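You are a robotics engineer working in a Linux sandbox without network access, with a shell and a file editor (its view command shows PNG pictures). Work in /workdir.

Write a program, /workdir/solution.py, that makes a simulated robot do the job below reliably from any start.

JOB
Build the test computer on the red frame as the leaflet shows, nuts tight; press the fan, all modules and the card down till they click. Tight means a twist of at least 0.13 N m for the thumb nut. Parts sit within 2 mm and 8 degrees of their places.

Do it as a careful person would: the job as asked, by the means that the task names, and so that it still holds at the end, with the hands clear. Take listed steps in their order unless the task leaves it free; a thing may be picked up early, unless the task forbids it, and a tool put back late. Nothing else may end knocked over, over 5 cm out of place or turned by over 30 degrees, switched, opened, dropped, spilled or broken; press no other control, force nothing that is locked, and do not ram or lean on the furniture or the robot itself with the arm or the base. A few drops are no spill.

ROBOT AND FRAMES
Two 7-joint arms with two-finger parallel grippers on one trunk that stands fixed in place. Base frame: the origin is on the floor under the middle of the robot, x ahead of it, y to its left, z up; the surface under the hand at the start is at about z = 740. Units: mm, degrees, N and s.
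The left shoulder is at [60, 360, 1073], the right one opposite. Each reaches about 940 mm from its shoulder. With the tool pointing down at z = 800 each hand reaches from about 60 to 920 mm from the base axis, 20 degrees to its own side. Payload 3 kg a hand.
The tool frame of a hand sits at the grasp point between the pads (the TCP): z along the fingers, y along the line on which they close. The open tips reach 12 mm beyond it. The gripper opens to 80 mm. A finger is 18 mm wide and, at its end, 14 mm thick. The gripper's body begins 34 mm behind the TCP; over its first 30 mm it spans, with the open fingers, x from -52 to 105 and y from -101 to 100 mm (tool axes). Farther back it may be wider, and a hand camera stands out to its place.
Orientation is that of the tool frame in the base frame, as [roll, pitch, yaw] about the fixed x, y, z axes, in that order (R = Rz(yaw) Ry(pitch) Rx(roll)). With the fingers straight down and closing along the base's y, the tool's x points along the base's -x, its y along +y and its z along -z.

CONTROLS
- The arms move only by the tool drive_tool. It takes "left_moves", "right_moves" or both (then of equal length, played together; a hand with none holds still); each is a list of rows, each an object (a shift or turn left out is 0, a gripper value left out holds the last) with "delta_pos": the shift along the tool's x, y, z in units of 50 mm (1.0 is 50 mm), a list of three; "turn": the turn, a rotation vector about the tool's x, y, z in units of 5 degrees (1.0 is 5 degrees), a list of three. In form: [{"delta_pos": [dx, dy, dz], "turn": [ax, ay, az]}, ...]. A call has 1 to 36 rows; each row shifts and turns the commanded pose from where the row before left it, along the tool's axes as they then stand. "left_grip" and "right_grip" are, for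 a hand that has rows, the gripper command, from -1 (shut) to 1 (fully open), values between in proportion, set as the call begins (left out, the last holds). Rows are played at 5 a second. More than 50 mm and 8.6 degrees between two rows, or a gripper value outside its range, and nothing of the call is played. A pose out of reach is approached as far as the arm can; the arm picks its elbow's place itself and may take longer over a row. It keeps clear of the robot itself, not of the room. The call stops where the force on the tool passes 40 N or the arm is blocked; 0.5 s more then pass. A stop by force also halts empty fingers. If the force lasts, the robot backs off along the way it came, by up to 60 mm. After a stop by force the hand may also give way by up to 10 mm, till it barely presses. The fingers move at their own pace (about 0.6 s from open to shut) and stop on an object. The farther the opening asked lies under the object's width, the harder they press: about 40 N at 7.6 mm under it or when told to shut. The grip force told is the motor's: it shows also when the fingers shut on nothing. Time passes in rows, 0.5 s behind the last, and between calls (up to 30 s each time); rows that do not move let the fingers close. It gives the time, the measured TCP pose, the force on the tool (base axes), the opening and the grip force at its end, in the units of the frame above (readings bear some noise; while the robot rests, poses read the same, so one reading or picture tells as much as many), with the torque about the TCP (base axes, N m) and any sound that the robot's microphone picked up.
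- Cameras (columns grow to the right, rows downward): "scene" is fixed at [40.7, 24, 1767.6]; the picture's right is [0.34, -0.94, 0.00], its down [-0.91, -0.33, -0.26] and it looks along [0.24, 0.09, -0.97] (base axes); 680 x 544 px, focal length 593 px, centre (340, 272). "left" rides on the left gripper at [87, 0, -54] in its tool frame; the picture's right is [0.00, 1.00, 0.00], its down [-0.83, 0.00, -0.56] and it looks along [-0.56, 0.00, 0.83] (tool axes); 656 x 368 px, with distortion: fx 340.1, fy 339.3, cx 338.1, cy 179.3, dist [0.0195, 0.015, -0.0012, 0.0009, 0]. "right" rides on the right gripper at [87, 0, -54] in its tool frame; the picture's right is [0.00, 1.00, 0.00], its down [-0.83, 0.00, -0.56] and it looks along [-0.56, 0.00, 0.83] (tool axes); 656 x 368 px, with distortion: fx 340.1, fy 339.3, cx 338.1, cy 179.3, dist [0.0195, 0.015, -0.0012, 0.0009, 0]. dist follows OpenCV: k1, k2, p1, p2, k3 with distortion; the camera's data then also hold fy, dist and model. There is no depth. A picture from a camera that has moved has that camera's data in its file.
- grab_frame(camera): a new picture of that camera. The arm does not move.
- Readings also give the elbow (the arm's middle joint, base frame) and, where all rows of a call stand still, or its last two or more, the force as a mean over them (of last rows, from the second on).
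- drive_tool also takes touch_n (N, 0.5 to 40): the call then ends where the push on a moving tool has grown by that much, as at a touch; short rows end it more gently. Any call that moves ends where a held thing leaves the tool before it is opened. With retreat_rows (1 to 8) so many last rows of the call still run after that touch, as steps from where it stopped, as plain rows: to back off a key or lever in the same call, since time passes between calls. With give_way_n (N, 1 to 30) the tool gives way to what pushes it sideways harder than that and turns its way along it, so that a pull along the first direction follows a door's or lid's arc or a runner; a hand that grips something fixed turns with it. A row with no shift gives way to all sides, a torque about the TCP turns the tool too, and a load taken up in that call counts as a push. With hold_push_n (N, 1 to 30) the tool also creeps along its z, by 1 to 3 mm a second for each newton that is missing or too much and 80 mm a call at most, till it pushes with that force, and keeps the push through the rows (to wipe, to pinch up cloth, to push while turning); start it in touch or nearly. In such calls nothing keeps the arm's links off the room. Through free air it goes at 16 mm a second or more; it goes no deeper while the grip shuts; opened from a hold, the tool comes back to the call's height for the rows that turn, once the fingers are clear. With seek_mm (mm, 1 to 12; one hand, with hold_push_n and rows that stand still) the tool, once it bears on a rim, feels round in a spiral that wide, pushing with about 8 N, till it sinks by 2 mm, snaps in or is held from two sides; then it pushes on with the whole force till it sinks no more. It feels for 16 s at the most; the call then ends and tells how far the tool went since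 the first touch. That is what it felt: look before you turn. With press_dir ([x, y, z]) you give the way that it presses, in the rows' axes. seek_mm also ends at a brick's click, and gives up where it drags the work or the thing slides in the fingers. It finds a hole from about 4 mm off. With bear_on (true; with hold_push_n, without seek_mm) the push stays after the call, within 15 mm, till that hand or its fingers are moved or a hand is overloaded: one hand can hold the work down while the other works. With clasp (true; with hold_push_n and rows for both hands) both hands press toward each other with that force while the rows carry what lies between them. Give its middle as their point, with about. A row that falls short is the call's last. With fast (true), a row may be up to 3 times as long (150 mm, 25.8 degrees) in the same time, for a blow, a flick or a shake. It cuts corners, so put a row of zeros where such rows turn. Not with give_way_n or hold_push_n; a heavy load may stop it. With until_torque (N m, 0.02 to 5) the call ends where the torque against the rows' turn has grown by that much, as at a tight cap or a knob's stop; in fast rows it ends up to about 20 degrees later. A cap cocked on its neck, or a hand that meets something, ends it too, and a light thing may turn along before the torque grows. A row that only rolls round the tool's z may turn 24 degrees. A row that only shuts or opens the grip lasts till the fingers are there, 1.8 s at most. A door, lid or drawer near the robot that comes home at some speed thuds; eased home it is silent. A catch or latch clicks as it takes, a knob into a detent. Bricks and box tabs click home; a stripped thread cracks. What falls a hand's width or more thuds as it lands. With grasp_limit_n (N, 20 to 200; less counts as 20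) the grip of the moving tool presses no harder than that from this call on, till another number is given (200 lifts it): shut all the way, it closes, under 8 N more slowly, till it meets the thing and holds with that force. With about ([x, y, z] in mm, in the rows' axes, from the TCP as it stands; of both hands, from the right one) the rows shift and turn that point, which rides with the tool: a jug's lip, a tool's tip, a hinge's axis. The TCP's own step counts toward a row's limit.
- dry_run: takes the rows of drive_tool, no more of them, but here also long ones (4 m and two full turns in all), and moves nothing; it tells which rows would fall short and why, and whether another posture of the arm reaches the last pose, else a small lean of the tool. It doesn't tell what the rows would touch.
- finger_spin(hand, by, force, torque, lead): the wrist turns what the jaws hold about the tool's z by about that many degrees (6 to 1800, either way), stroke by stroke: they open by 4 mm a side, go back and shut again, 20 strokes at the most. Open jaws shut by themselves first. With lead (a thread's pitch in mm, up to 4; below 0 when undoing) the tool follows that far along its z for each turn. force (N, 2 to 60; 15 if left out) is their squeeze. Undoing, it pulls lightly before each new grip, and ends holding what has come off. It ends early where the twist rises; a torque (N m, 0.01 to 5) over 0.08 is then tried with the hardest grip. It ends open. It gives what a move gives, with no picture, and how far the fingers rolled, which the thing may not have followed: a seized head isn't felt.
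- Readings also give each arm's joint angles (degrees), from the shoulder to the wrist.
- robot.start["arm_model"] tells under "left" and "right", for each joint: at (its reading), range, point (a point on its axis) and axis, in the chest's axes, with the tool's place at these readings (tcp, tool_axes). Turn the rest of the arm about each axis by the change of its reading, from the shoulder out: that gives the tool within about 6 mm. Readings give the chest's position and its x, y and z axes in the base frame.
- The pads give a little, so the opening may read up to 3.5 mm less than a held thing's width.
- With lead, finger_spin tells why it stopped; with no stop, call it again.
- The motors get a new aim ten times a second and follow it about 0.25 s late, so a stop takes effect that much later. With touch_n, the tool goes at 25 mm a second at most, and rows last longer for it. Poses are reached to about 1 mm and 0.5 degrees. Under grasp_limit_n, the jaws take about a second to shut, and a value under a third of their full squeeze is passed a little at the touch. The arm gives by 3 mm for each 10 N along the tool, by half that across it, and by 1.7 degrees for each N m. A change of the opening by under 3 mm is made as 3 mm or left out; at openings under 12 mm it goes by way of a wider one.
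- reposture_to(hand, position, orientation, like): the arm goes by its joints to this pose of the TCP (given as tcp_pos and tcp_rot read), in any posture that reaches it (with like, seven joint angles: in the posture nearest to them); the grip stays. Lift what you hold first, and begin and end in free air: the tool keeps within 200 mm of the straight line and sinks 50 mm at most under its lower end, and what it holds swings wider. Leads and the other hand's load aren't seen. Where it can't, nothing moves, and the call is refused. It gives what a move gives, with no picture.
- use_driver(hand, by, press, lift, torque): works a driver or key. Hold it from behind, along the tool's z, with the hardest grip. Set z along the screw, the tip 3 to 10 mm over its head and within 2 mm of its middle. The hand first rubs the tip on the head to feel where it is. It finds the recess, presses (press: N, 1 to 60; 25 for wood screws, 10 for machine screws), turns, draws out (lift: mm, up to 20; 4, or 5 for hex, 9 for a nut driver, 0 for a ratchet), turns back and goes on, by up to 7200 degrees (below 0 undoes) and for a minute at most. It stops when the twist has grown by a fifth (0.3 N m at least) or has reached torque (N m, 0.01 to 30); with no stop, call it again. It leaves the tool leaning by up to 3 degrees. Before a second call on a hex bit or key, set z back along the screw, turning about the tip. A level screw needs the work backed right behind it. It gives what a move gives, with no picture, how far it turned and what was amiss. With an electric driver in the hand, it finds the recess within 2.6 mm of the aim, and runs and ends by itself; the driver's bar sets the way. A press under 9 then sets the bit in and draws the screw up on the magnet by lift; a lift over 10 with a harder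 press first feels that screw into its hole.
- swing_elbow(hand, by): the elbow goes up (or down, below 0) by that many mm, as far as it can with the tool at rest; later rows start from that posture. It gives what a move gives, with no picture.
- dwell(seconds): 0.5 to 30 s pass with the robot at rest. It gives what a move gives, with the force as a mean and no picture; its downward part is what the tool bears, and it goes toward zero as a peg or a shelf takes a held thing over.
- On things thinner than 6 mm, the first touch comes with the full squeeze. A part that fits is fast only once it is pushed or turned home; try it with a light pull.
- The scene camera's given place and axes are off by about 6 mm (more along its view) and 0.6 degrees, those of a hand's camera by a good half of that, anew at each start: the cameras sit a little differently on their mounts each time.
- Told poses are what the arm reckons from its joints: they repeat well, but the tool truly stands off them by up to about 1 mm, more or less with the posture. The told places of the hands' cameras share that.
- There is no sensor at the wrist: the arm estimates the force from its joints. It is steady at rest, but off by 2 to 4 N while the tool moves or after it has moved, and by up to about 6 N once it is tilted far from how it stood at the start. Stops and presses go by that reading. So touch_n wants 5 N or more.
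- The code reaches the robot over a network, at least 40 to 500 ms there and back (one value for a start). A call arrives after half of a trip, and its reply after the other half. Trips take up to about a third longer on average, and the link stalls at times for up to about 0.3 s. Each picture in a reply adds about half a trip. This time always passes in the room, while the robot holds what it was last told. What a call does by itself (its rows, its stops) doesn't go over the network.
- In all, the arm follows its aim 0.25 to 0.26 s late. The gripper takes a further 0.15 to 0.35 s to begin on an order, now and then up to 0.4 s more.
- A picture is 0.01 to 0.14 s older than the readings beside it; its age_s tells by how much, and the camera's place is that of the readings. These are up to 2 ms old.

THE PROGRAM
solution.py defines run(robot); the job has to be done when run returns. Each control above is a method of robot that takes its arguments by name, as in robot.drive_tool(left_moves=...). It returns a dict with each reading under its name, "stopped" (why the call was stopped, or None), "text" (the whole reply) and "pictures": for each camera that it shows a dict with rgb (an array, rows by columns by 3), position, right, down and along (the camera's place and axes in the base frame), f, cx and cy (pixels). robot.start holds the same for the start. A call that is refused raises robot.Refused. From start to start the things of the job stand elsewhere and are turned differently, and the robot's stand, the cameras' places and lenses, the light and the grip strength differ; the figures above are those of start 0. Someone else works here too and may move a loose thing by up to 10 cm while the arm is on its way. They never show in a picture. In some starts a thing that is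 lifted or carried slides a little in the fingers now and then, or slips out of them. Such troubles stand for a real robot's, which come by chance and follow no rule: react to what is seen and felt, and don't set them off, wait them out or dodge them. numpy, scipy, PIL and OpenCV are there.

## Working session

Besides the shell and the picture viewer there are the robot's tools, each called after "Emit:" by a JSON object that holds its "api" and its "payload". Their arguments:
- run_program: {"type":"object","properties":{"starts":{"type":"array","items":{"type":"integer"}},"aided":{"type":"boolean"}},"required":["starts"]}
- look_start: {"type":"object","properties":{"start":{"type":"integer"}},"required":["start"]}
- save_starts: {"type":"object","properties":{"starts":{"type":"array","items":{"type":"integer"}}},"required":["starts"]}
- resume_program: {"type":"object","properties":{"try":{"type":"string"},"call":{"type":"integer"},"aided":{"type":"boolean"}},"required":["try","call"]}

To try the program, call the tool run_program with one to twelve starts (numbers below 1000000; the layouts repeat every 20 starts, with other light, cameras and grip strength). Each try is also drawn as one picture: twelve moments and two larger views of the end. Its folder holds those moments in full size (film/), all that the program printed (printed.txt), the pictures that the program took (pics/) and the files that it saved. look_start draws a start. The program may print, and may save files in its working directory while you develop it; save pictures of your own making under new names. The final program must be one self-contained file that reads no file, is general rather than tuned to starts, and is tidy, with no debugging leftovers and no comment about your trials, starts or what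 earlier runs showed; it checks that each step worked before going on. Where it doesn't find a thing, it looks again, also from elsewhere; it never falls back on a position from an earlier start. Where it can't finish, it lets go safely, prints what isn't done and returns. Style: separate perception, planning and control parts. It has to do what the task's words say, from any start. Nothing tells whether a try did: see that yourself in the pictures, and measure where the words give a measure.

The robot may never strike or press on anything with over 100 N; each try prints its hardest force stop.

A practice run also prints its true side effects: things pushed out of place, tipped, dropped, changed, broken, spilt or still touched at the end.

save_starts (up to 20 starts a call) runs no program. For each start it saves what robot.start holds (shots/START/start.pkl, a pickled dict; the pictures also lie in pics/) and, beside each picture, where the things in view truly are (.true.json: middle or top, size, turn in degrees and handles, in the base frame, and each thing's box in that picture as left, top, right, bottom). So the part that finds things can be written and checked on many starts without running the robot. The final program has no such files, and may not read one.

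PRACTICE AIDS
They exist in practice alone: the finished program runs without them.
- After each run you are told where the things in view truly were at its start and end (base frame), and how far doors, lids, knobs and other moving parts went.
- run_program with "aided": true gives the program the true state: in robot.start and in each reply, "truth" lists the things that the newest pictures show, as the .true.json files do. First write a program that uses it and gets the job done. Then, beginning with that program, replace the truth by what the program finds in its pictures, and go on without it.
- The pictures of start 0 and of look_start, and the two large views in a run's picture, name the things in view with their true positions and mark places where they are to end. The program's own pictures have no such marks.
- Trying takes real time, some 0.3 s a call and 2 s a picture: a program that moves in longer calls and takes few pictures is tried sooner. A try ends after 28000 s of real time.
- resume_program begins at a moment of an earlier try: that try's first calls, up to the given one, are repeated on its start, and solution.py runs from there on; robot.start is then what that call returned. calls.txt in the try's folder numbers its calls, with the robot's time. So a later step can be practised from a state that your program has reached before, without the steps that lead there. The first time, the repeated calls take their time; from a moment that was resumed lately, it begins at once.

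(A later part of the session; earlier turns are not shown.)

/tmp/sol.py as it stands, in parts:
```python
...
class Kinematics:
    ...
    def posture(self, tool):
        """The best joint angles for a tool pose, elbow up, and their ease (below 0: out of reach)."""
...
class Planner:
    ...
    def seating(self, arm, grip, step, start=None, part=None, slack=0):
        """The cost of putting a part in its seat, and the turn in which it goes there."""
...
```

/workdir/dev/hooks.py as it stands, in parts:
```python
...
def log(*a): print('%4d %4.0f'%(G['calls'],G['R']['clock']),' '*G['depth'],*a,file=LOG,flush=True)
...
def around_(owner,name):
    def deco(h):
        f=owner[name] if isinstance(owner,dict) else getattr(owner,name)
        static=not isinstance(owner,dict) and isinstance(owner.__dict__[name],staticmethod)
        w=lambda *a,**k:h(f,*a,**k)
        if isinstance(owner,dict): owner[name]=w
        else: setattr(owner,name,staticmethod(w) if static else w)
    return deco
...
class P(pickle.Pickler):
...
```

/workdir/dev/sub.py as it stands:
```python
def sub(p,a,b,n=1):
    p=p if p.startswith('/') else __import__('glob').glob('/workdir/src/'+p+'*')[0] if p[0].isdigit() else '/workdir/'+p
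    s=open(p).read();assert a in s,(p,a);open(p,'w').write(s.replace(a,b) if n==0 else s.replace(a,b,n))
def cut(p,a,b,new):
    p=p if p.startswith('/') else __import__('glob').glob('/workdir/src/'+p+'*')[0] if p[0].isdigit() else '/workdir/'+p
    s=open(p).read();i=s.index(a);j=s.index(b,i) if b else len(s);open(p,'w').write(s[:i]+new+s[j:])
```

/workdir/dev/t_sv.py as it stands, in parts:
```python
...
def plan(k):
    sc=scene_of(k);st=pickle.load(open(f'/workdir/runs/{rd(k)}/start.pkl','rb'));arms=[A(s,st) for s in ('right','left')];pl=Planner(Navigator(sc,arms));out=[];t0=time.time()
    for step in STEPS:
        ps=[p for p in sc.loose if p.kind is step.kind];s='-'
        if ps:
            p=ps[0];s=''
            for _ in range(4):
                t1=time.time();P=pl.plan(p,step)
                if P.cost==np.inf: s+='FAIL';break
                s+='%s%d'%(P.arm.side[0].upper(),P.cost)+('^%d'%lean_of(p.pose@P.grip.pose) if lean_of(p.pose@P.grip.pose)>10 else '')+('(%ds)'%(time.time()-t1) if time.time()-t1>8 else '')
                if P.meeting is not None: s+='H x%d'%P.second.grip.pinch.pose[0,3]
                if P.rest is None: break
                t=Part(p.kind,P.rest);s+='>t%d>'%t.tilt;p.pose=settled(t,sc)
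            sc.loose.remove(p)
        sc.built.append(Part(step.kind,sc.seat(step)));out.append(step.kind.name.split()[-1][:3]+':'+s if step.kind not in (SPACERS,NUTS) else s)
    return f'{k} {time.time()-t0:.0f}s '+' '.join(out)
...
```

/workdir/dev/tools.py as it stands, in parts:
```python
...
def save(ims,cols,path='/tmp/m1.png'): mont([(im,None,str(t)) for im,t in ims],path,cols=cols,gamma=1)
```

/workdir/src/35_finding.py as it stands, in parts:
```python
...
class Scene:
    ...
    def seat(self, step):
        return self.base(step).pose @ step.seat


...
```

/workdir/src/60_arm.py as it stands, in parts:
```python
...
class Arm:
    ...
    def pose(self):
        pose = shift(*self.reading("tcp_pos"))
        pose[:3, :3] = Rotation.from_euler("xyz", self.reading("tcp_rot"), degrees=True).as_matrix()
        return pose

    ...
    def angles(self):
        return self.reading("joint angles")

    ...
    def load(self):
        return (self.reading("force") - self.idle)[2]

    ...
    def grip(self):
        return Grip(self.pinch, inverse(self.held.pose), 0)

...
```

```bash
cd /workdir; ls /tmp/sv*.pkl | wc -l; cat > dev/e.py <<'E'
from sub import *
sub('dev/t_sv.py',"                if P.meeting is not None: s+=","""                q=P.arm.kinematics.posture(p.pose@P.grip.pose)[0]
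                if q[5]<30: s+='[q6=%d]'%q[5]
                if P.meeting is None and P.rest is None:
                    q=P.arm.kinematics.posture(sc.seat(step)@pl.seating(P.arm,P.grip,step,p.pose@P.grip.pose,p)[1]@P.grip.pose)[0]
                    if q[5]<30: s+='[seat q6=%d]'%q[5]
                if P.meeting is not None: s+=""")
E
dev/py dev/e.py; time dev/py dev/t_sv.py plan > /tmp/plan0.txt; cat /tmp/plan0.txt
```

```text
20
0 87s L0[q6=11][seat q6=13] L15^29(25s)>t0>L0[q6=1][seat q6=19] L3[q6=8][seat q6=9] R18(37s)[q6=22][seat q6=18] boa:L0[q6=7][seat q6=11] L2[q6=6][seat q6=9] L0[q6=4][seat q6=21] L8^22[q6=23] R2[q6=8] pro:L8^21[q6=22][seat q6=17] cel:L4^23[q6=25][seat q6=8] sin:L6^21[q6=24] fan:R1^13[q6=-11] mod:L1[q6=25][seat q6=18] mod:L3[q6=29][seat q6=19] dri:R0[q6=20][seat q6=28] car:L12^32H x0 mod:L0[q6=17][seat q6=13]
1 21s R1[q6=6] R1[q6=21] L0[q6=1][seat q6=21] L0[q6=10] boa:L1 R1[q6=2] R3 R12^29[q6=-4]>t14>R0[q6=17] R0[q6=2][seat q6=21] pro:L1[q6=7] cel:R5^22[q6=-18] sin:R0^10[q6=24] fan:R0[q6=8] mod:R3[q6=26] mod:R4[q6=25] dri:R0[q6=28][seat q6=29] car:L15^32H x0 mod:R0[q6=5][seat q6=28]
2 49s L0[q6=18][seat q6=21] L5^14[q6=15] R3[q6=25][seat q6=25] L0[q6=3][seat q6=17] boa:FAIL R2[q6=7] R0[q6=14] L20^30[q6=15]>t14>R0[q6=5] R0[seat q6=19] pro:L3^10[q6=8][seat q6=14] cel:L4^30[seat q6=16] sin:L1[q6=7][seat q6=28] fan:R0[q6=1] mod:R1[q6=20] mod:R4[q6=18] dri:R0[q6=21][seat q6=25] car:R26^41(26s)>t90>L13^37H x0 mod:R0[q6=12]
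3 127s L0[q6=14][seat q6=14] L5^14[q6=16] L1[q6=0][seat q6=2] L4[q6=7][seat q6=20] boa:L0[q6=8][seat q6=13] R2[q6=3] R8^22 L2[q6=9][seat q6=13] L2[q6=8][seat q6=17] pro:L12^29(93s) cel:L3^30[seat q6=10] sin:L11^31>t0>L4^15[q6=17] fan:R1[q6=0] mod:L1[seat q6=20] mod:L3[seat q6=21] dri:R0[q6=18][seat q6=25] car:R13^37H x0 mod:R1[q6=12]
4 20s L0[q6=12][seat q6=28] L0[q6=5] L0[q6=8][seat q6=12] L0[seat q6=18] boa:L1[seat q6=24] L1[q6=7] L2 L0[q6=17][seat q6=15] L11^29>t14>L0[q6=9][seat q6=21] pro:L1[q6=4][seat q6=23] cel:R4^22[q6=6] sin:L1[q6=8] fan:R1^10[q6=15] mod:L3 mod:L4 dri:R0 car:L13^34H x0 mod:L0[q6=26][seat q6=24]
5 21s L0[q6=0][seat q6=24] L0[q6=8] L2[q6=0][seat q6=10] R0[q6=5][seat q6=24] boa:L0[q6=11][seat q6=21] L0[q6=18][seat q6=26] R1[q6=10] L1[seat q6=12] R29[q6=-26]>t90>R13^44>t14>R0[q6=12][seat q6=26] pro:L1[q6=1][seat q6=20] cel:R5^22[q6=-20] sin:L0[q6=3][seat q6=23] fan:R1[q6=5] mod:L1[seat q6=28] mod:R3[q6=24] dri:R0[q6=26] car:R23H x14 mod:L0[q6=28][seat q6=23]
6 20s L0[q6=4][seat q6=29] R0 R0[q6=8][seat q6=29] L2[q6=0][seat q6=24] boa:L0[q6=18][seat q6=26] L0[q6=4] R31[q6=9]>t90>L12^29>t14>R0[q6=14] R0[q6=4] R1[q6=7][seat q6=12] pro:L1[q6=4][seat q6=25] cel:R6^22[q6=-24] sin:R0[q6=23] fan:R2^14 mod:R2[q6=22] mod:R3[q6=21] dri:R0[q6=24][seat q6=27] car:R12^32H x0 mod:R0[q6=5][seat q6=26]
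7 146s R2[q6=0] R0[q6=4][seat q6=25] R2[q6=8] R26^44>t18>R0[q6=16][seat q6=13] boa:L0[q6=12][seat q6=15] R8^22 R2[q6=9][seat q6=24] R47(17s)[q6=16]>t180>L34^29>t105>R13^30>t14>R0[q6=17][seat q6=29] R27[q6=17]>t90>R13^29>t14>R0[q6=17][seat q6=16] pro:L13^23(92s)[q6=26]>t3>L5[q6=9][seat q6=23] cel:L5^29[seat q6=15] sin:L4^14[q6=17] fan:R2[q6=18] mod:R1[q6=16] mod:R3[q6=14] dri:R0[q6=17][seat q6=22] car:L12^23H x0 mod:R3^15[q6=19]
8 27s L0[q6=15][seat q6=23] L0[q6=3] R6[q6=8][seat q6=26] L5^14[q6=15] boa:L0[q6=14][seat q6=22] L0[q6=12][seat q6=25] R6^22[q6=25] R13^29[q6=1]>t14>R0[q6=18][seat q6=27] R11^30>t14>R0[q6=5][seat q6=16] pro:L3^10[q6=-13][seat q6=16] cel:L6^30[seat q6=23] sin:L0[q6=9] fan:R1[q6=0] mod:R3[q6=18] mod:R3[q6=17] dri:R0[q6=20][seat q6=23] car:R13^30H x0 mod:R2[q6=10]
9 30s L1[q6=15] L3[q6=10] L5[q6=19][seat q6=19] R35[q6=23]>t90>R18^45>t161>L0[q6=17][seat q6=26] boa:L1 L0[q6=12] R5^37[q6=18] L1[seat q6=21] L0[q6=16][seat q6=29] pro:L1[q6=11][seat q6=29] cel:R3^29[q6=-20] sin:L0[q6=19] fan:R1^14[q6=-17] mod:L5 mod:R4 dri:R0 car:R18[q6=17]H x14 mod:L0
10 21s L1[q6=0][seat q6=23] R0[q6=7][seat q6=26] R3[q6=0][seat q6=25] R0[q6=7][seat q6=13] boa:L0[q6=13][seat q6=22] L1[seat q6=25] R2[q6=0][seat q6=28] R0[q6=20][seat q6=27] L3^14[q6=16] pro:L3[q6=-5][seat q6=16] cel:R6^22[q6=-29] sin:L0[q6=4][seat q6=24] fan:R1^10[q6=8] mod:R3[q6=17] mod:R3[q6=16] dri:R0[q6=20][seat q6=23] car:R15^21[q6=-24]H x5 mod:R2[q6=10]
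11 21s L0[q6=11][seat q6=18] L0[q6=9][seat q6=24] L0[q6=0][seat q6=3] L0[q6=5][seat q6=10] boa:L0[q6=12][seat q6=15] L0[q6=27][seat q6=20] L0[q6=9][seat q6=26] L0[q6=17][seat q6=7] R28^14[q6=14]>t90>R15^44>t14>R0[q6=12][seat q6=27] pro:L2[q6=3][seat q6=14] cel:L4^30[q6=29][seat q6=12] sin:L0[q6=3][seat q6=17] fan:R1^10[q6=-8] mod:L1[q6=28][seat q6=22] mod:L3[seat q6=24] dri:R0[q6=24] car:R19^17[q6=17]H x14 mod:L0[q6=20][seat q6=17]
12 23s R0[q6=26][seat q6=29] R0[seat q6=19] R1[q6=0][seat q6=18] L7^14[q6=15] boa:L0[q6=13][seat q6=22] R1[q6=2] R1[q6=7][seat q6=23] R0[q6=18][seat q6=20] R0[q6=1][seat q6=10] pro:L6^14[q6=15] cel:L6^30[seat q6=19] sin:L1[q6=10] fan:R2[q6=-3][seat q6=17] mod:R1[q6=12][seat q6=25] mod:R3[q6=11][seat q6=27] dri:R0[q6=15][seat q6=17] car:R13^28H x0 mod:L15[seat q6=26]
13 17s L0[q6=18][seat q6=26] R0[q6=7][seat q6=24] R0[q6=15][seat q6=21] R0[q6=23][seat q6=10] boa:L0[q6=8][seat q6=26] L0[q6=18][seat q6=28] L4^14[q6=16] R0[q6=20][seat q6=23] R0[q6=5][seat q6=13] pro:L2[q6=6] cel:R6^22[q6=-30] sin:L1[q6=11][seat q6=20] fan:R0[q6=2][seat q6=26] mod:R3[q6=16][seat q6=29] mod:R3[q6=15] dri:R0[q6=19][seat q6=21] car:R0[q6=9][seat q6=23] mod:R3^15[q6=18]
14 25s L2[q6=29][seat q6=19] L0[q6=6][seat q6=26] L0[q6=11][seat q6=5] R0[q6=3][seat q6=21] boa:L0[q6=12][seat q6=17] R7^14 L0[q6=12] R13^30[q6=-1]>t14>L0[q6=8][seat q6=8] L5^45[q6=-26][seat q6=16] pro:L3[q6=8][seat q6=13] cel:L5^29[seat q6=15] sin:L1^10[q6=11][seat q6=15] fan:R0[q6=2] mod:L1[seat q6=24] mod:L2[q6=29][seat q6=25] dri:R0[q6=24][seat q6=28] car:L15^40H x0 mod:L0[q6=25][seat q6=19]
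15 62s L0[q6=2][seat q6=15] R0[q6=10][seat q6=29] L13^29(33s)>t0>L0[q6=1][seat q6=2] FAIL boa:L6^19[seat q6=4] R6[q6=-29] L0[q6=14][seat q6=24] R10^22[q6=21] R4[q6=12][seat q6=26] pro:L9^25[q6=27][seat q6=17] cel:L4^22[q6=29][seat q6=8] sin:L11^37>t0>L5^15[q6=17] fan:R2[q6=11] mod:L4[seat q6=20] mod:L3[seat q6=21] dri:R0[q6=18][seat q6=25] car:L0[q6=28][seat q6=14] mod:R1[q6=12]
16 141s L0[q6=15][seat q6=15] L14^29(18s)[q6=29]>t0>L1[q6=0][seat q6=22] L0[q6=12][seat q6=2] L1[q6=13][seat q6=10] boa:L0[q6=9][seat q6=13] L3^14[q6=15] L30^22[q6=21]>t90>R14^29>t14>L0[q6=1][seat q6=24] L38[q6=22]>t89>R12^29>t14>L1[q6=5][seat q6=-2] L1[q6=9][seat q6=22] pro:L12^29(99s)[seat q6=27] cel:L4^22[q6=29][seat q6=19] sin:L9^31 fan:R1[q6=1] mod:L1[q6=29][seat q6=20] mod:L3[seat q6=21] dri:R0[q6=18][seat q6=25] car:L0[q6=29][seat q6=14] mod:R1[q6=12]
17 180s L11[seat q6=16] R0[q6=28][seat q6=25] L2[q6=0][seat q6=3] L1[q6=0][seat q6=13] boa:L0[q6=8][seat q6=15] L1[q6=6][seat q6=19] R0[q6=2][seat q6=27] R0[q6=16][seat q6=29] R0[q6=20][seat q6=16] pro:L13^28(136s)>t7>L5[q6=9][seat q6=10] cel:L5^22[seat q6=9] sin:L6^20[q6=22] fan:R11^23[q6=24]>t0>L0[q6=18][seat q6=19] mod:R1[q6=16] mod:R3[q6=14] dri:R0[q6=16][seat q6=22] car:R25^36(18s)>t90>R15^37[q6=-27]H x0 mod:R3^15[q6=19]
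18 19s L0[q6=10] L1[q6=16] L0[q6=13][seat q6=14] L21^30>t18>L0[q6=4][seat q6=21] boa:L0[q6=22][seat q6=26] L0[q6=18] L0[q6=26] L0[seat q6=16] R0[q6=20] pro:L1[q6=7][seat q6=24] cel:R4^29[q6=-24] sin:L0[q6=13][seat q6=24] fan:R1[q6=9] mod:R3 mod:R4 dri:R0 car:R20^13H x14 mod:L0[seat q6=27]
19 16s R0[q6=3] R0[q6=8][seat q6=23] L4[q6=0][seat q6=13] R7^14[q6=23] boa:L0[q6=14][seat q6=25] L0[q6=3][seat q6=28] R0[q6=18][seat q6=25] R0[q6=10][seat q6=23] R0[q6=12][seat q6=13] pro:L2[q6=7] cel:R6^22[q6=-30] sin:L1[q6=9] fan:R1^13[q6=14][seat q6=26] mod:R1[q6=16][seat q6=29] mod:R3[q6=15] dri:R0[q6=19][seat q6=21] car:R13^40H x0 mod:R3^15[q6=17]
real	9m20.994s
user	17m44.978s
sys	0m2.651s
```

```bash
cd /workdir; grep -n -m3 -B12 REFUSED runs/044_start219/log.txt | cut -c1-260 | tail -22; echo; grep -c REFUSED runs/044_start*/log.txt; grep -n "take cell" -A22 runs/045_start229/log.txt | cut -c1-240 | head -50
```

```text
149- 342  834   held 0.54 [ 0.1  0.   0.1 -0.1  1.7  0.2] [-0.2  0.  11. ] 
150- 342  834   base board 0.71 [-0.4 -0.9 -0.9 -0.2] total [-2.8 -0.8 -0.3  1.2]
151- 344  838   held 0.57 [ 0.3 -0.  -0.2 -0.1  0.2  0.1] [ 0.1 -0.  10.8] 
152- 344  838   base board 0.55 [-0.1  0.1  0.4 -0.1] total [-2.9 -0.7  0.   1.1]
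153- 346  843   touch_down 1 left 6.0 (-0.0 0.1|0.0 0.1 0.33)  -> left -0.4 (-0.0 -0.4|0.1 0.1 0.33) F[-0.6 -2.1  0.7] gap 36.1
154- 350  846   base board 0.70 [-1.4 -0.  -0.2  0.3] total [-4.3 -0.7 -0.2  1.4]
155- 350  846   sits True 0.74 [ 0.3 -0.8 -0.3] t3.7 TRUE[0.4 1.2 0.2] t0 y-88.0
156- 350  846  === step 10 clock cell real 1509
157- 350  846   take cell [ 466.1 -375.6  757.3] t0 right cost 7.7 lean 22 open 16  
158- 355  859   reloc cell 0.68 [ 0.1  0.2  0.8  0.3  0.3 -0.5] t0 TRUE[-0.2  0.4 -0. ] t1 y0.0
159- 357  862   reloc cell 0.66 [-0.3 -0.2  0.3 -0.3  0.  -0.2] t0 TRUE[ 0.1  0.6 -0.4] t1 y0.0
160- 359  865   closed gap 2.0 [ 0.5  0.1 -0.1] F [ 0.3 -1.1  0.5]
161: 362  869   REFUSED reposture_to it found no way there; nothing moved
162: 363  869   REFUSED reposture_to it found no way there; nothing moved
163: 364  869   REFUSED reposture_to it found no way there; nothing moved

runs/044_start208/log.txt:0
runs/044_start210/log.txt:0
runs/044_start212/log.txt:8
runs/044_start213/log.txt:0
runs/044_start214/log.txt:0
runs/044_start215/log.txt:0
runs/044_start216/log.txt:2
runs/044_start217/log.txt:0
runs/044_start218/log.txt:0
runs/044_start219/log.txt:120
runs/044_start225/log.txt:1
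runs/044_start229/log.txt:120
5:  20   34  take cell [ 616.7 -225.2  756.7] t0 right cost 5.3 lean 30 open 16  
6-  23   69  reloc cell 0.72 [-1.1 -0.4  1.3  0.1  0.3 -0.6] t0 TRUE[0.3 0.6 0.1] t2 y0.0
7-  25   71  reloc cell 0.70 [ 0.   0.4  0.6 -0.1 -0.1  0. ] t0 TRUE[ 0.3  0.2 -0.5] t2 y0.0
8-  28   76  closed gap 1.9 [ 0.2 -0.3  0.2] F [ 2.  0. -2.]
9-  29   78  angles [  12.7   31.8   -6.   119.4 -114.4    1.5  -56.7]
10-  32   84  ! drive_tool ['right hand out of reach, approached as far as the arm can: row 2 (row 2: the arm is stretched; short by 19.0 mm and 0.0 degrees)']
11-  36   90  held 0.41 [ 0.5 -0.   0.2 -0.  -0.6 -0. ] [-10.3  -0.   26.4] ends True
12-  38   94  touch_down 1 left -1.2 (33.5 -377.5|-0.1 0.1 89.92)  -> left -7.9 (34.0 -377.5|-0.1 0.1 89.82) F[ 4.3 -2.3 -1.5] gap 1.9
13-  42  101  END real 148
```

```bash
cd /workdir; sed -n 150,220p dev/hooks.py; cat dev/x_out.py; cat dev/t_plan.py | head -30
```

```text
    import gzip
    u=pickle.Unpickler.__new__(type('U',(pickle.Unpickler,),{'persistent_load':lambda s,k:OBJ[k]}));u.__init__(gzip.open(path));memo={}
    def fix(o):
        if id(o) in memo: return memo[id(o)][0]
        if isinstance(o,dict) and '_cls' in o:
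            n=object.__new__(GL[o['_cls']]);memo[id(o)]=n,o;n.__dict__.update({k:fix(v) for k,v in o.items() if k!='_cls'})
            if isinstance(n,Shot): n.raw=n.raw.astype(np.float32)/255
            return n
        return type(o)(map(fix,o)) if isinstance(o,(list,tuple)) else o
    return fix(u.load())
@around_(Builder,'do')
def _(f,s,step):
    i=STEPS.index(step);G['step']=step
    if i<G.get('first',0) or i>LAST or i in SKIP: return
    for p in s.scene.loose: p.shots=[]
    dump('state%02d'%i,(i,G['calls'],s.scene,[(a.lens,a.mount,a.parked) for a in s.arms],[G['R'][k] for k in KEEP]))
    log('=== step',i,step.kind.name,'real %d'%(time.time()-G['t0']));G['depth']=1
    try: return f(s,step)
    finally: G['depth']=0
KEEP=['arm_model']
@around_(Surveyor,'survey')
def _(f,s):
    if not RESUME: return f(s)
    G['first'],G['calls'],sc,A,_=load(RESUME);s.scene.__dict__.update(sc.__dict__)
    for a,(l,m,p) in zip(s.arms,A): a.lens,a.mount,a.parked=l,m,p
def run(robot):
    st=dict(robot.start)
    if RESUME:
        st=pickle.load(open(os.path.dirname(RESUME)+'/start.pkl','rb'));pics=st['pictures'];st.update(robot.start);st['pictures']=pics
    pickle.dump(st,open('start.pkl','wb'));G['R']=dict(st)
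    try:
        b=Builder(Count(robot,st));G['b']=b;b.build();log('END real %d'%(time.time()-G['t0']))
    except Exception: log(traceback.format_exc());raise
def free(s,part):
    right,arm=s.arms;board=s.scene.landmark
    def tr(tag):
        arm.look();b=[t for t in G['R']['truth'] if t['name'] in ('processor','blue main board')]
        log(tag,arm.pose[:3,3],arm.reading('force'),arm.reading('ft_torque'),'R',right.reading('force'),'gap %.1f'%arm.gap,[(t['centre'],t['yaw'],t['tilt']) for t in b])
    tool=min((s.scene.frame.pose@shift(130,0,18)@turn('z',y)@DOWN for y in (90,-90)),key=lambda t:s.planner.strain(right,t))
    s.pilot.go(right,raised(tool,50),30);refit_base(board,[right.look()],s.scene)
    tool=min((s.scene.frame.pose@shift(130,0,18)@turn('z',y)@DOWN for y in (90,-90)),key=lambda t:s.planner.strain(right,t))
    right.move(tool,touch_n=10);right.settle(tool);right.set_gap(0);log('anchor',right.gap,right.reading('force'));right.parked=True
    best=min(((s.planner.taking(arm,part,g),i,g) for i,g in enumerate(grips(part)[:200]) if lean_of(part.pose@g.pose)<12),key=lambda e:e[0][0])
    (cost,opening),_,grip=best;log('grip',cost,opening,grip.pinch.pose[:3,3],grip.lift)
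    s.pilot.go(arm,backed(part.pose@grip.pose,HOVER),opening);s.handler.confirm(part,arm.look(),True)
    s.handler.approach(arm,part,backed(part.pose@grip.pose,14));s.handler.confirm(part,arm.look(),False)
    s.handler.close_on(arm,part,grip);arm.held=None;tr('closed')
    out=-board.pose[:3,0];start=arm.pose;idle=arm.reading('force')
    def pull(force,way,n=14):
        for _ in range(n):
            miss=force+(arm.reading('force')-idle)@way
            if miss<1.5: break
            arm.drive([{"delta_pos":(np.clip(0.2*miss,0.6,2.5)/50*way@arm.pose[:3,:3]).tolist()},{},{}])
    for force in (15,25,34):
        pull(force,out);tr('pull %d'%force)
    arm.call('dwell',seconds=15);tr('dwelt')
    for ax in (2,1,0):
        for a in (6,-12,6):
            t=np.zeros(3);t[ax]=np.sign(a)*2/5
            arm.drive([{"turn":t.tolist()},{}]*(abs(a)//2));pull(34,out,4);tr('wiggle %d %d'%(ax,a))
    for th in (4,8,12):
        arm.drive([{"delta_pos":(th/50*out@arm.pose[:3,:3]).tolist()},{},{}]);tr('thrust');pull(34,out,6);tr('pull')
    raise SystemExit
@around_(Arm,'trail')
def _(f,arm,goal):
    a=arm.angles;r=f(arm,goal);log('TRAIL',r,a.round(),arm.angles.round());return r
@around_(Builder,'do')
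def _(f,s,step):
    i=STEPS.index(step)
    if i==0:
        bd=[p for p in s.scene.loose if p.kind is BOARDS][0];G['c']=[p for p in s.scene.caught_in(bd) if p.kind is PROCESSORS];G['sp']=any(p.kind is SPACERS and apply(inverse(s.scene.mat.pose),p.middle)[1]>140 for p in s.scene.loose)
        log('scenario',len(G['c']),G['sp'])
    if G['c']:
        if i<=4: return f(s,step)
        free(s,G['c'][0])
    if G['sp']:
        if i<=3: return f(s,step)
        raise SystemExit
    if i==10:
        G['step']=step;arm=s.fetch(step,0);log('angles',arm.angles);s.pilot.go(arm,s.fitter.goal(arm,step,np.eye(4),60));log('arrived',arm.angles);s.handler.put_back(arm);raise SystemExit

from tools import *
class A:
    def __init__(s,side,st):
        chest=frame_from(*st["chest axes"][1:],st["chest position"]);s.side=side;s.kinematics=Kinematics(st["arm_model"][side],chest);s.parked=False;s.barred=[];s.held=None;s.pose=placed(DOWN,(400,0,1000));s.gap=80
def scene_of(k):
    f=f'/tmp/scene{k}.pkl';names={v.name:v for v in KIT}
    if not os.path.exists(f):
        S,F,T=survey(k);F.pose[2,3]=758;sc=Scene();sc.lay_out(F);V=TopView(S,sc)
        for kind,n in KIT.items(): sc.loose+=find_parts(kind,n,S,V,sc)[:n]
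        pickle.dump((F.pose,[(p.kind.name,p.pose) for p in sc.loose]),open(f,'wb'))
    F,P=pickle.load(open(f,'rb'));sc=Scene();sc.lay_out(Body(FRAME,F));sc.loose=[Part(names[n],p) for n,p in P];return sc
def job(k):
    sc=scene_of(k);st=pickle.load(open(f'/workdir/shots/{k}/start.pkl','rb'));arms=[A(s,st) for s in ('left','right')];pl=Planner(Navigator(sc,arms));out=[];t0=time.time()
    for step in STEPS:
        ps=[p for p in sc.loose if p.kind is step.kind];s='-'
        if ps:
            p=ps[0];s=''
            for _ in range(4):
                t1=time.time();P=pl.plan(p,step)
                if P.cost==np.inf: s+='FAIL';break
                s+='%s%d'%(P.arm.side[0].upper(),P.cost)+('^%d'%lean_of(p.pose@P.grip.pose) if lean_of(p.pose@P.grip.pose)>10 else '')+('(%ds)'%(time.time()-t1) if time.time()-t1>5 else '')
                if P.meeting is not None: s+='H x%d'%P.second.grip.pinch.pose[0,3]
                if P.rest is None: break
                t=Part(p.kind,P.rest);s+='>t%d>'%t.tilt;p.pose=settled(t,sc)
            sc.loose.remove(p)
        sc.built.append(Part(step.kind,sc.seat(step)));out.append(step.kind.name.split()[-1][:3]+':'+s if step.kind not in (SPACERS,NUTS) else s)
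    return f'{k} {time.time()-t0:.0f}s '+' '.join(out)
if __name__=='__main__':
    from multiprocessing import Pool
    cv2.setNumThreads(1)
```

```bash
cd /workdir; sed -n 20,44p runs/045_start229/calls.txt | cut -c1-220; echo; sed -n 350,364p runs/044_start219/calls.txt | cut -c1-250; grep -A8 "CELLS =" src/26_kinds.py
```

```text
20 33.7 s grab_frame
21 67.3 s reposture_to
22 68.6 s drive_tool
23 68.7 s grab_frame
24 71.1 s drive_tool
25 71.3 s grab_frame
26 73.3 s drive_tool
27 74.3 s drive_tool
28 75.6 s drive_tool
29 77.5 s drive_tool
30 79.0 s drive_tool
31 82.4 s reposture_to
32 83.6 s drive_tool
33 85.0 s drive_tool
34 88.2 s reposture_to
35 89.7 s drive_tool
36 89.8 s grab_frame
37 91.8 s drive_tool
38 93.7 s drive_tool
39 94.9 s drive_tool
40 96.4 s drive_tool
41 98.0 s drive_tool
42 100.8 s reposture_to

350 846.5 s grab_frame
351 850.2 s drive_tool
352 853.5 s reposture_to
353 857.7 s reposture_to
354 859.2 s drive_tool
355 859.3 s grab_frame
356 861.7 s drive_tool
357 861.8 s grab_frame
358 863.7 s drive_tool
359 864.6 s drive_tool
360 866.5 s drive_tool
361 868.7 s drive_tool
362 869.8 s grab_frame
363 871.1 s grab_frame
364 872.5 s grab_frame
CELLS = Kind("clock cell", CELL, "bright", 8, tipped("x", 180, 0) + tipped("x", 0, 90),
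             [*[Pinch((x, 0, 16.5), Y, 3.2, 8, 46, abs(x) / 4) for x in (0, 4, -4)], Pinch((0, 0, 19), Y, 3.2, 8, 4, 3),
              Pinch((0, 0, 3), X, 20, 9.5, -1, low=True, square=True)],
             [cell_spin(angle) for angle in range(-45, 46, 15)],
             [shift(353, -10, -10) @ turn("z", 90)], thin=True)
SINKS = Kind("heat sink", SINK, "ribbed", 25, tipped("y", 180, 0), [Pinch((0, 0, 21), Y, 50, 8)], yaws(180))
FANS = Kind("fan", FAN, "hub", 8, tipped("y", 90, 0), [Pinch((0, 0, 7.5), across, 50, 7.5, 16) for across in (X, Y)],
            yaws(90))
MEMORIES = Kind("memory module", MEMORY, "green", 25, tipped("x", 180, 0) + tipped("x", 360, 90),
```

```bash
cd /workdir; grep -n "anchor" -A32 runs/045_start225/log.txt | cut -c1-230 | head -50; grep -n "caught" src/*.py; ls runs/045_start225/ | grep -i "proc\|board" | head -20; python3 - <<'E'
import json,glob
for f in sorted(glob.glob('shots/5/pics/*.true.json')):
    j=json.load(open(f))
    for t in (j if isinstance(j,list) else j.get('things',[])):
        if t['name'] in('processor','blue main board'): print(f,t)
E
```

```text
72: 183  320  anchor 14.6 [-1.  -3.  -1.6]
73- 183  320  grip 4.729920555162429 51 [  0.  -14.    0.9] 0.0
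74- 186  327  reloc processor 0.62 [ 0.2  1.   0.5  0.5  0.6 -0.9] t1 TRUE[ 0.1 -0.7 -0. ] t2 y-163.0
75- 188  330  reloc processor 0.59 [-0.  -0.   0.1 -0.2 -0.4 -0.3] t1 TRUE[ 0.1 -0.7 -0.1] t2 y-163.0
76- 190  334  closed gap 36.2 [-0.1  0.2 -0.5] F [-0.4  0.3 -0.5]
77- 191  334  closed [521.5 238.5 778.2] [-0.4  0.3 -0.5] [-0.1  0.3 -0.2] R [-1.1 -3.2 -1.6] gap 36.2 [([526.0, 128.0, 785.0], -90.0, 0), ([525.0, 224.0, 770.0], -163.0, 3)]
78- 201  346  pull 15 [521.2 243.8 778.3] [ -0.7 -14.3  -0.9] [-0.1  0.1 -0.2] R [-1.1  5.7 -1.1] gap 36.2 [([525.0, 133.0, 785.0], -91.0, 0), ([525.0, 229.0, 770.0], -163.0, 2)]
79- 211  358  pull 25 [520.8 249.2 778.4] [ -2.2 -23.3  -0.9] [-0.3  0.  -0.1] R [-0.4 16.5 -0.8] gap 36.2 [([524.0, 137.0, 785.0], -91.0, 0), ([525.0, 234.0, 770.0], -163.0, 3)]
80- 222  372  ! drive_tool ['stopped in row 3 (left hand): the held thing left the tool; the commanded pose is now the measured one']
81- 226  376  pull 34 [521.  283.6 779.5] [-0.3 -0.6 -1.5] [ 0.1 -0.1 -0.1] R [-1.   0.3 -1. ] gap 0.0 [([526.0, 132.0, 785.0], -91.0, 0), ([527.0, 230.0, 770.0], -165.0, 3)]
82- 228  392  dwelt [521.  283.6 779.5] [-0.2 -0.5 -1.6] [ 0.1 -0.1 -0.1] R [-0.8  1.  -1.7] gap 0.0 [([526.0, 132.0, 785.0], -91.0, 0), ([527.0, 230.0, 770.0], -165.0, 3)]
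83- 234  400  wiggle 2 6 [521.3 293.6 779.7] [ 0.1 -1.2 -1.5] [ 0.1 -0.1 -0.1] R [-0.8  0.4 -1.2] gap 0.0 [([526.0, 132.0, 785.0], -91.0, 0), ([527.0, 230.0, 770.0], -165.0, 3)]
84- 240  408  wiggle 2 -12 [521.  303.8 779.3] [-1.4 -1.  -2.1] [ 0.1 -0.1 -0. ] R [-0.8  0.9 -1.7] gap 0.0 [([526.0, 132.0, 785.0], -91.0, 0), ([527.0, 230.0, 770.0], -165.0, 3)]
85- 246  416  wiggle 2 6 [521.1 313.5 779.5] [ 0.7 -2.  -0.1] [ 0.2  0.1 -0.2] R [-1.6  0.8 -1.7] gap 0.0 [([526.0, 132.0, 785.0], -91.0, 0), ([527.0, 230.0, 770.0], -165.0, 3)]
86- 252  423  wiggle 1 6 [521.6 324.1 779.7] [ 0.6 -0.2  0.2] [ 0.  -0.1 -0.1] R [-2.   0.2 -0.1] gap 0.0 [([526.0, 132.0, 785.0], -91.0, 0), ([527.0, 230.0, 770.0], -165.0, 3)]
87- 258  431  wiggle 1 -12 [521.8 333.8 779.7] [ 0.3 -1.3 -2.1] [ 0.2  0.1 -0.2] R [-0.7  1.2 -1.7] gap 0.0 [([526.0, 132.0, 785.0], -91.0, 0), ([527.0, 230.0, 770.0], -165.0, 3)]
88- 264  439  wiggle 1 6 [521.6 344.  779.4] [-0.3 -2.3 -0.7] [ 0.1 -0.  -0.1] R [-2.   0.5 -0.3] gap 0.0 [([526.0, 132.0, 785.0], -91.0, 0), ([527.0, 230.0, 770.0], -165.0, 3)]
89- 270  446  wiggle 0 6 [521.8 353.9 779.4] [-3.2 -0.4 -1.2] [ 0.1 -0.2 -0.2] R [-0.7  1.2 -1.6] gap 0.0 [([526.0, 132.0, 785.0], -91.0, 0), ([527.0, 230.0, 770.0], -165.0, 3)]
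90- 276  455  wiggle 0 -12 [522.1 364.2 779.6] [-0.9 -1.1 -1.9] [ 0.1  0.1 -0.1] R [-1.6  1.  -1.6] gap 0.0 [([526.0, 132.0, 785.0], -91.0, 0), ([527.0, 230.0, 770.0], -165.0, 3)]
91- 282  462  wiggle 0 6 [521.7 374.3 779.3] [-0.3 -1.1 -0.7] [ 0.1  0.1 -0. ] R [-1.5  0.9 -1.6] gap 0.0 [([526.0, 132.0, 785.0], -91.0, 0), ([527.0, 230.0, 770.0], -165.0, 3)]
92- 284  464  thrust [521.8 378.7 779.5] [-0.5 -1.  -2.3] [ 0.1  0.  -0.2] R [-1.9  0.6 -0.4] gap 0.0 [([526.0, 132.0, 785.0], -91.0, 0), ([527.0, 230.0, 770.0], -165.0, 3)]
93- 291  472  pull [522.5 394.  779.4] [ 0.6 -0.7 -1.2] [ 0.1  0.1 -0.1] R [-1.4  0.9 -1.6] gap 0.0 [([526.0, 132.0, 785.0], -91.0, 0), ([527.0, 230.0, 770.0], -165.0, 3)]
94- 293  474  thrust [522.3 401.7 779.5] [ 0.6 -0.5 -1.3] [ 0.1  0.1 -0.2] R [-1.8  0.9 -0.7] gap 0.0 [([526.0, 132.0, 785.0], -91.0, 0), ([527.0, 230.0, 770.0], -165.0, 3)]
95- 300  482  pull [522.3 416.9 779.3] [ 0.3 -0.4 -2.5] [ 0.   0.1 -0.2] R [-0.8  0.6 -0.9] gap 0.0 [([526.0, 132.0, 785.0], -91.0, 0), ([527.0, 230.0, 770.0], -165.0, 3)]
96- 302  483  thrust [522.5 428.7 779.7] [ 1.3 -2.7 -1. ] [ 0.2  0.1 -0.2] R [-1.4  1.3 -1.6] gap 0.0 [([526.0, 132.0, 785.0], -91.0, 0), ([527.0, 230.0, 770.0], -165.0, 3)]
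97- 309  491  pull [522.9 444.2 779.2] [ 1.2 -0.8 -0.8] [ 0.1  0.1 -0.1] R [-0.6  0.8 -1.4] gap 0.0 [([526.0, 132.0, 785.0], -91.0, 0), ([527.0, 230.0, 770.0], -165.0, 3)]
src/35_finding.py:103:    def caught_in(self, board):
src/70_handling.py:28:        caught = part in self.scene.caught_in(self.scene.landmark) and self.scene.landmark is not self.scene.frame
src/70_handling.py:30:        if caught:
src/70_handling.py:71:        if arm.gap > grip.pinch.width + 1.5:  # the fingertips may have caught the holder
src/75_fitting.py:43:        for part in self.scene.caught_in(Part(BOARDS, arm.home)) if step.kind is BOARDS else ():
d0149_r_board.jpg
d0151_r_board.jpg
d0158_h_board.jpg
d0160_h_board.jpg
d0168_s_board.jpg
d0173_b_board.jpg
d0186_r_processor.jpg
d0188_r_processor.jpg
shots/5/pics/000_left.true.json {'name': 'blue main board', 'centre': [483.0, 388.0, 772.0], 'size': [170.0, 170.0, 30.0], 'yaw': -14.0, 'tilt': 1, 'foot_top_z': [755.0, 788.0], 'box': [431, -19, 687, 137]}
shots/5/pics/000_left.true.json {'name': 'processor', 'centre': [391.0, 410.0, 758.0], 'size': [38.0, 38.0, 5.0], 'yaw': -85.0, 'tilt': 4, 'foot_top_z': [754.0, 762.0]}
shots/5/pics/000_right.true.json {'name': 'blue main board', 'centre': [483.0, 388.0, 772.0], 'size': [170.0, 170.0, 30.0], 'yaw': -14.0, 'tilt': 1, 'foot_top_z': [755.0, 788.0]}
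shots/5/pics/000_right.true.json {'name': 'processor', 'centre': [391.0, 410.0, 758.0], 'size': [38.0, 38.0, 5.0], 'yaw': -85.0, 'tilt': 4, 'foot_top_z': [754.0, 762.0]}
shots/5/pics/000_scene.true.json {'name': 'blue main board', 'centre': [483.0, 388.0, 772.0], 'size': [170.0, 170.0, 30.0], 'yaw': -14.0, 'tilt': 1, 'foot_top_z': [755.0, 788.0], 'box': [240, 219, 339, 257]}
shots/5/pics/000_scene.true.json {'name': 'processor', 'centre': [391.0, 410.0, 758.0], 'size': [38.0, 38.0, 5.0], 'yaw': -85.0, 'tilt': 4, 'foot_top_z': [754.0, 762.0], 'box': [222, 235, 240, 246]}
```

```bash
cd /workdir; cat src/25_parts.py; sed -n '/^PROCESSORS/,/^CELLS/p' src/26_kinds.py; sed -n '/def caught_in/,/^$/p' src/35_finding.py
```

```text
# The parts, each in the axes that it has in the finished computer: x toward the drive's
# slot, y toward the memory modules, z up.
CORNERS = [(-1, 1), (1, 1), (-1, -1), (1, -1)]
HOLES = [(78.0 * i, 78.0 * j) for i, j in CORNERS]


def at_corners(half, solid):
    return [piece for i, j in CORNERS for piece in solid(half * i, half * j)]


# The frame's origin lies on its top, in the middle of the four studs.
FRAME = Shape(
    box((-96.65, 152.65), 94.65, (-4.5, 0), "red"),
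    at_corners(78, lambda x, y: cylinder(x, y, 2, (0, 10.5), "hole", False) + cylinder(x, y, 1.8, (10.5, 20), "metal")),
    socket(130, 0, 7.4, 53.5, (0, 16), "black"))
SPACER = Shape(cylinder(0, 0, 6, 6, "white"), cylinder(0, 0, 2.1, 6.02, "hole"))
NUT = Shape(cylinder(0, 0, 10, (-5, 5), "gold"), cylinder(0, 0, 5, (-10, -5), "gold"),
            cylinder(0, 0, 2.0, (-10.02, 5.02), "hole"))
BOARD = Shape(
    box(85, 85, (-1.6, 0), "blue"),
    at_corners(78, lambda x, y: cylinder(x, y, 4.7, (-0.1, 0.02), "ring") + cylinder(x, y, 2.3, (-0.1, 0.04), "hole")),
    box(68, around(64, 3.8), (0, 7.3), "gold"), box(68, around(44, 3.8), (0, 7.3), "gold"),
    box((-85, -63), (6, 32), (0, 26), "metal"), box((-85, -63), (-20, 4), (0, 22), "metal"),
    box((-85, -63), (-41, -23), (0, 28), "metal"),
    box(around(-10, 17), around(-6, 17), (0, 2.4), "white"),
    box((-31, -29), around(-6, 21.2), (0, 5.7), "black"), box((9, 11), around(-6, 21.2), (0, 5.7), "black"),
    [piece for x in ((-29, -22), (2, 9)) for y in ((-27.2, -25.2), (13.2, 15.2))
     for piece in box(x, y, (0, 5.7), "black", False)],
    cylinder(-42, -6, 1.6, (0, 16.5), "gold"), cylinder(22, -6, 1.6, (0, 16.5), "gold"),
    [piece for y in range(-18, 23, 10)
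     for piece in cylinder(42, y, 3, (0, 7.2), "black", False) + cylinder(42, y, 2.9, (7.2, 7.4), "metal")],
    box((54, 74), (-8, 12), (0, 0.8), "black"), box((-50, -42), (22, 30), (0, 0.8), "black"),
    box((-55, -45), (-57, -47), (0, 0.8), "black"), box((4, 12), (-52, -44), (0, 0.8), "black"),
    socket(-24, -44, 12.3, 3.8, (0, 7.4), "black"), socket(52, -42, 26, 6.1, (0, 10), "metal"),
    socket(-15, -72, 28, 3.4, (0, 7), "black"))
PROCESSOR = Shape(box(18.9, 18.9, (0, 1.6), "green"), box(15.7, 15.7, (1.6, 4.7), "metal"))
SINK = Shape(
    box(25, 25, (0, 24), "metal"), box(39, 7, (0, 2.7), "metal"),
    cylinder(-32, 0, 2.3, (-0.02, 2.72), "hole"), cylinder(32, 0, 2.3, (-0.02, 2.72), "hole"),
    at_corners(20, lambda x, y: cylinder(x, y, 1.6, (24, 31), "metal", False)))
FAN = Shape(box(25, 25, (0, 15), "black"), cylinder(0, 0, 7.5, (14, 15.02), "white"),
            at_corners(20, lambda x, y: cylinder(x, y, 1.9, (-0.02, 15.02), "hole")))
CELL = Shape([(np.array([[-10, -1.6, 0], [10, 1.6, 20]], float), 1, MATERIAL_NAMES.index("steel"), True)])
MEMORY = Shape(box(63, 2.8, (8, 31.5), "green"), box(66.5, 0.7, (0, 31), "green"), box(66.52, 0.72, (-0.02, 6), "gold"))
DRIVE = Shape(box(3.5, 50, (0, 70), "dark"), box(3.52, 42.5, (22.5, 49), "white"))
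POWER = Shape(box(26, 0.8, (17.5, 40), "gold"), box(26, 5, (8, 17.5), "white"), box(23, 3.5, (0, 8), "white"),
              [piece for x in (-16, 0, 16) for piece in box(around(x, 5), 5.4, (22, 34.5), "black")])
CARD = Shape(box(42, 0.9, (7, 52), "red"), box(25, 0.9, (0, 7), "gold"),
             box((-42, -22), 7, (32, 48), "metal"), box(7.8, 2, (20, 35.6), "black"))

# The work mat with what is fixed on it, in the axes of the frame as that stands on it at first.
MAT = Shape(box((-322, 378), (-190, 120), (-18, -10), "grey"), box(1500, 1500, (-80, -18), "hole", False))
HOLDERS = Shape(
    socket(208, 35, 6.3, 70, (-10, 5), "grey"), socket(254, 35, 6.3, 70, (-10, 5), "grey"),
    socket(310, 40, 6.8, 53.3, (-10, 5), "grey"), socket(353, -10, 4.7, 13.2, (-10, 0.7), "grey"),
    socket(253, -87, 45.3, 4.1, (-10, 6), "grey"), socket(266, -153, 29.2, 8.2, (-10, 5.4), "grey"),
    [piece for x in (-180, -280) for piece in box(around(x, 3), (-38, 82), (-10, -3), "grey", False)],
    box(around(-282, 12), around(-135, 12), (-10, -3), "grey", False), cylinder(367, 110, 6, (-10, -7), "metal", False))
TABLE = np.array([(-520, -238), (438, 220)])  # the part of the table where things may lie
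FRAME_TOP = 758.0  # the frame on the mat on the table

# The room beside and behind the work place in which other things may stand, and that round an arm's column.
SURROUNDINGS = Shape(box((440, 900), (-120, 600), (-20, 140), "hole", False),
                     box(900, (190, 600), (-20, 140), "hole", False))
COLUMN = Shape(*[cylinder(0, 0, radius, z, "white") for radius, z in ((104, (-350, -225)), (88, (-225, -75)), (130, 75))])

# The leaflet leans back behind the mat. Its room is made of strips, each with its foot at a y of its own.
LEAFLET_STRIPS = [(x, x + 60) for x in range(-320, 400, 60)]
LEAFLET_FOOT = 152
LEAFLET_POSE = shift(0, LEAFLET_FOOT, -18) @ turn("x", -36.4)


def leaflet_room(feet):
    return Shape(*[box(x, ((foot - LEAFLET_FOOT) * LEAFLET_POSE[1, 1], 400), (-20, 380), "hole", False)
                   for x, foot in zip(LEAFLET_STRIPS, feet)])
PROCESSORS = Kind("processor", PROCESSOR, "green", 22, tipped("y", 90, 0),
                  [Pinch((0, 0, 0.9), Y, 38, 10, low=True), Pinch((0, 0, 3.2), Y, 31.4, 10.9, 10, 7),
                   Pinch((0, 0, 0.9), X, 38, 10, -1, low=True),
                   *[Pinch(off * along + 0.9 * Z, across, 38, 10, -1, 3, low=True)
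                     for along, across in ((X, Y), (Y, X)) for off in (14, -14)]],
                  stands=[shift(-282, -135, -3) @ turn("z", 5)])
CELLS = Kind("clock cell", CELL, "bright", 8, tipped("x", 180, 0) + tipped("x", 0, 90),
    def caught_in(self, board):
        """The loose parts that stick in the edge of the board, and so go where that goes."""
        return [part for part in self.loose if board.distance(part.cloud).min() < -0.5
                and np.abs(apply(inverse(board.pose), part.middle)[:2]).max() > BOARD.bounds[1, 0]]
```

```bash
cd /workdir; ls runs/045_start225/pics | sed -n '1,60p' | tr '\n' ' '; python3 - <<'E'
from PIL import Image
import glob
fs=[f for f in sorted(glob.glob('runs/045_start225/pics/*.png')) if any(f.split('/')[-1].startswith(p) for p in ('149_','151_','186_','188_'))]
print(fs)
ims=[Image.open(f) for f in fs][:4]
W=Image.new('RGB',(1312,736))
for i,im in enumerate(ims): W.paste(im,((i%2)*656,(i//2)*368))
W.save('/tmp/m1.png')
E
```

```text
000_left.json 000_left.png 000_right.json 000_right.png 000_scene.json 000_scene.png 003_left.json 003_left.png 006_left.json 006_left.png 009_left.json 009_left.png 011_left.json 011_left.png 014_left.json 014_left.png 018_right.json 018_right.png 020_right.json 020_right.png 023_right.json 023_right.png 025_right.json 025_right.png 030_left.json 030_left.png 033_left.json 033_left.png 040_left.json 040_left.png 042_left.json 042_left.png 051_left.json 051_left.png 056_left.json 056_left.png 059_left.json 059_left.png 067_left.json 067_left.png 070_left.json 070_left.png 081_left.json 081_left.png 086_left.json 086_left.png 088_left.json 088_left.png 100_left.json 100_left.png 102_left.json 102_left.png 123_left.json 123_left.png 128_left.json 128_left.png 130_left.json 130_left.png 142_left.json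 142_left.png []
```

```bash
cd /workdir; ls runs/045_start225/pics | grep png | tail -22 | tr '\n' ' '; python3 - <<'E'
from PIL import Image
ims=[Image.open('runs/045_start225/'+f) for f in ('d0149_r_board.jpg','d0151_r_board.jpg','d0186_r_processor.jpg','d0188_r_processor.jpg')]
W=Image.new('RGB',(1000,660))
for i,im in enumerate(ims): W.paste(im,((i%2)*500,(i//2)*330))
W.save('/tmp/m1.png')
E
```

```text
217_left.png 220_left.png 223_left.png 234_left.png 244_left.png 260_left.png 263_left.png 269_left.png 275_left.png 282_left.png 288_left.png 294_left.png 301_left.png 307_left.png 313_left.png 320_left.png 322_left.png 329_left.png 331_left.png 338_left.png 341_left.png 348_left.png 
```

View /tmp/m1.png

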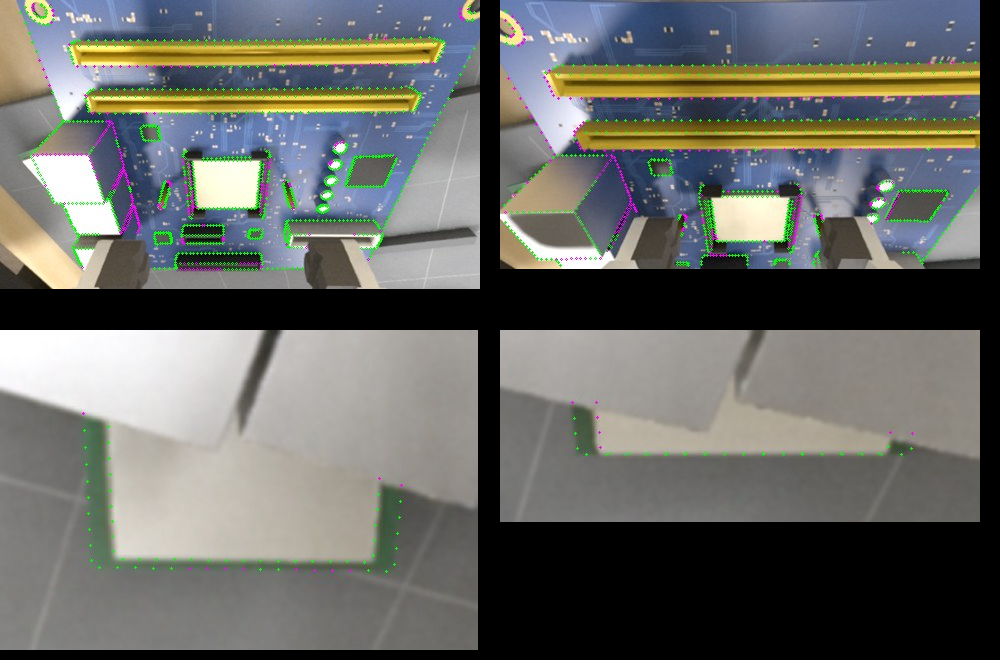

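```bash
cd /workdir; cat > dev/x_trail.py <<'E'
@around_(Arm,'trail')
def _(f,arm,goal):
    a=arm.angles;r=f(arm,goal);log('TRAIL',r,a.round(),arm.angles.round());return r
@around_(Arm,'move')
def _(f,arm,goal,*a,**k):
    try: return f(arm,goal,*a,**k)
    finally: log('moved',arm.side,arm.pose[:3,3],arm.angles.round())
@around_(Arm,'swing')
def _(f,arm,goal):
    r=f(arm,goal);log('swung',r,arm.side,arm.pose[:3,3],arm.angles.round());return r
E
dev/mk DUMP=0 RESUME=runs/044_start219/state10.pk LAST=10 EXTRA=dev/x_trail.py; grep -n "=== step 10" runs/044_start219/log.txt
```

```text
156: 350  846  === step 10 clock cell real 1509
```

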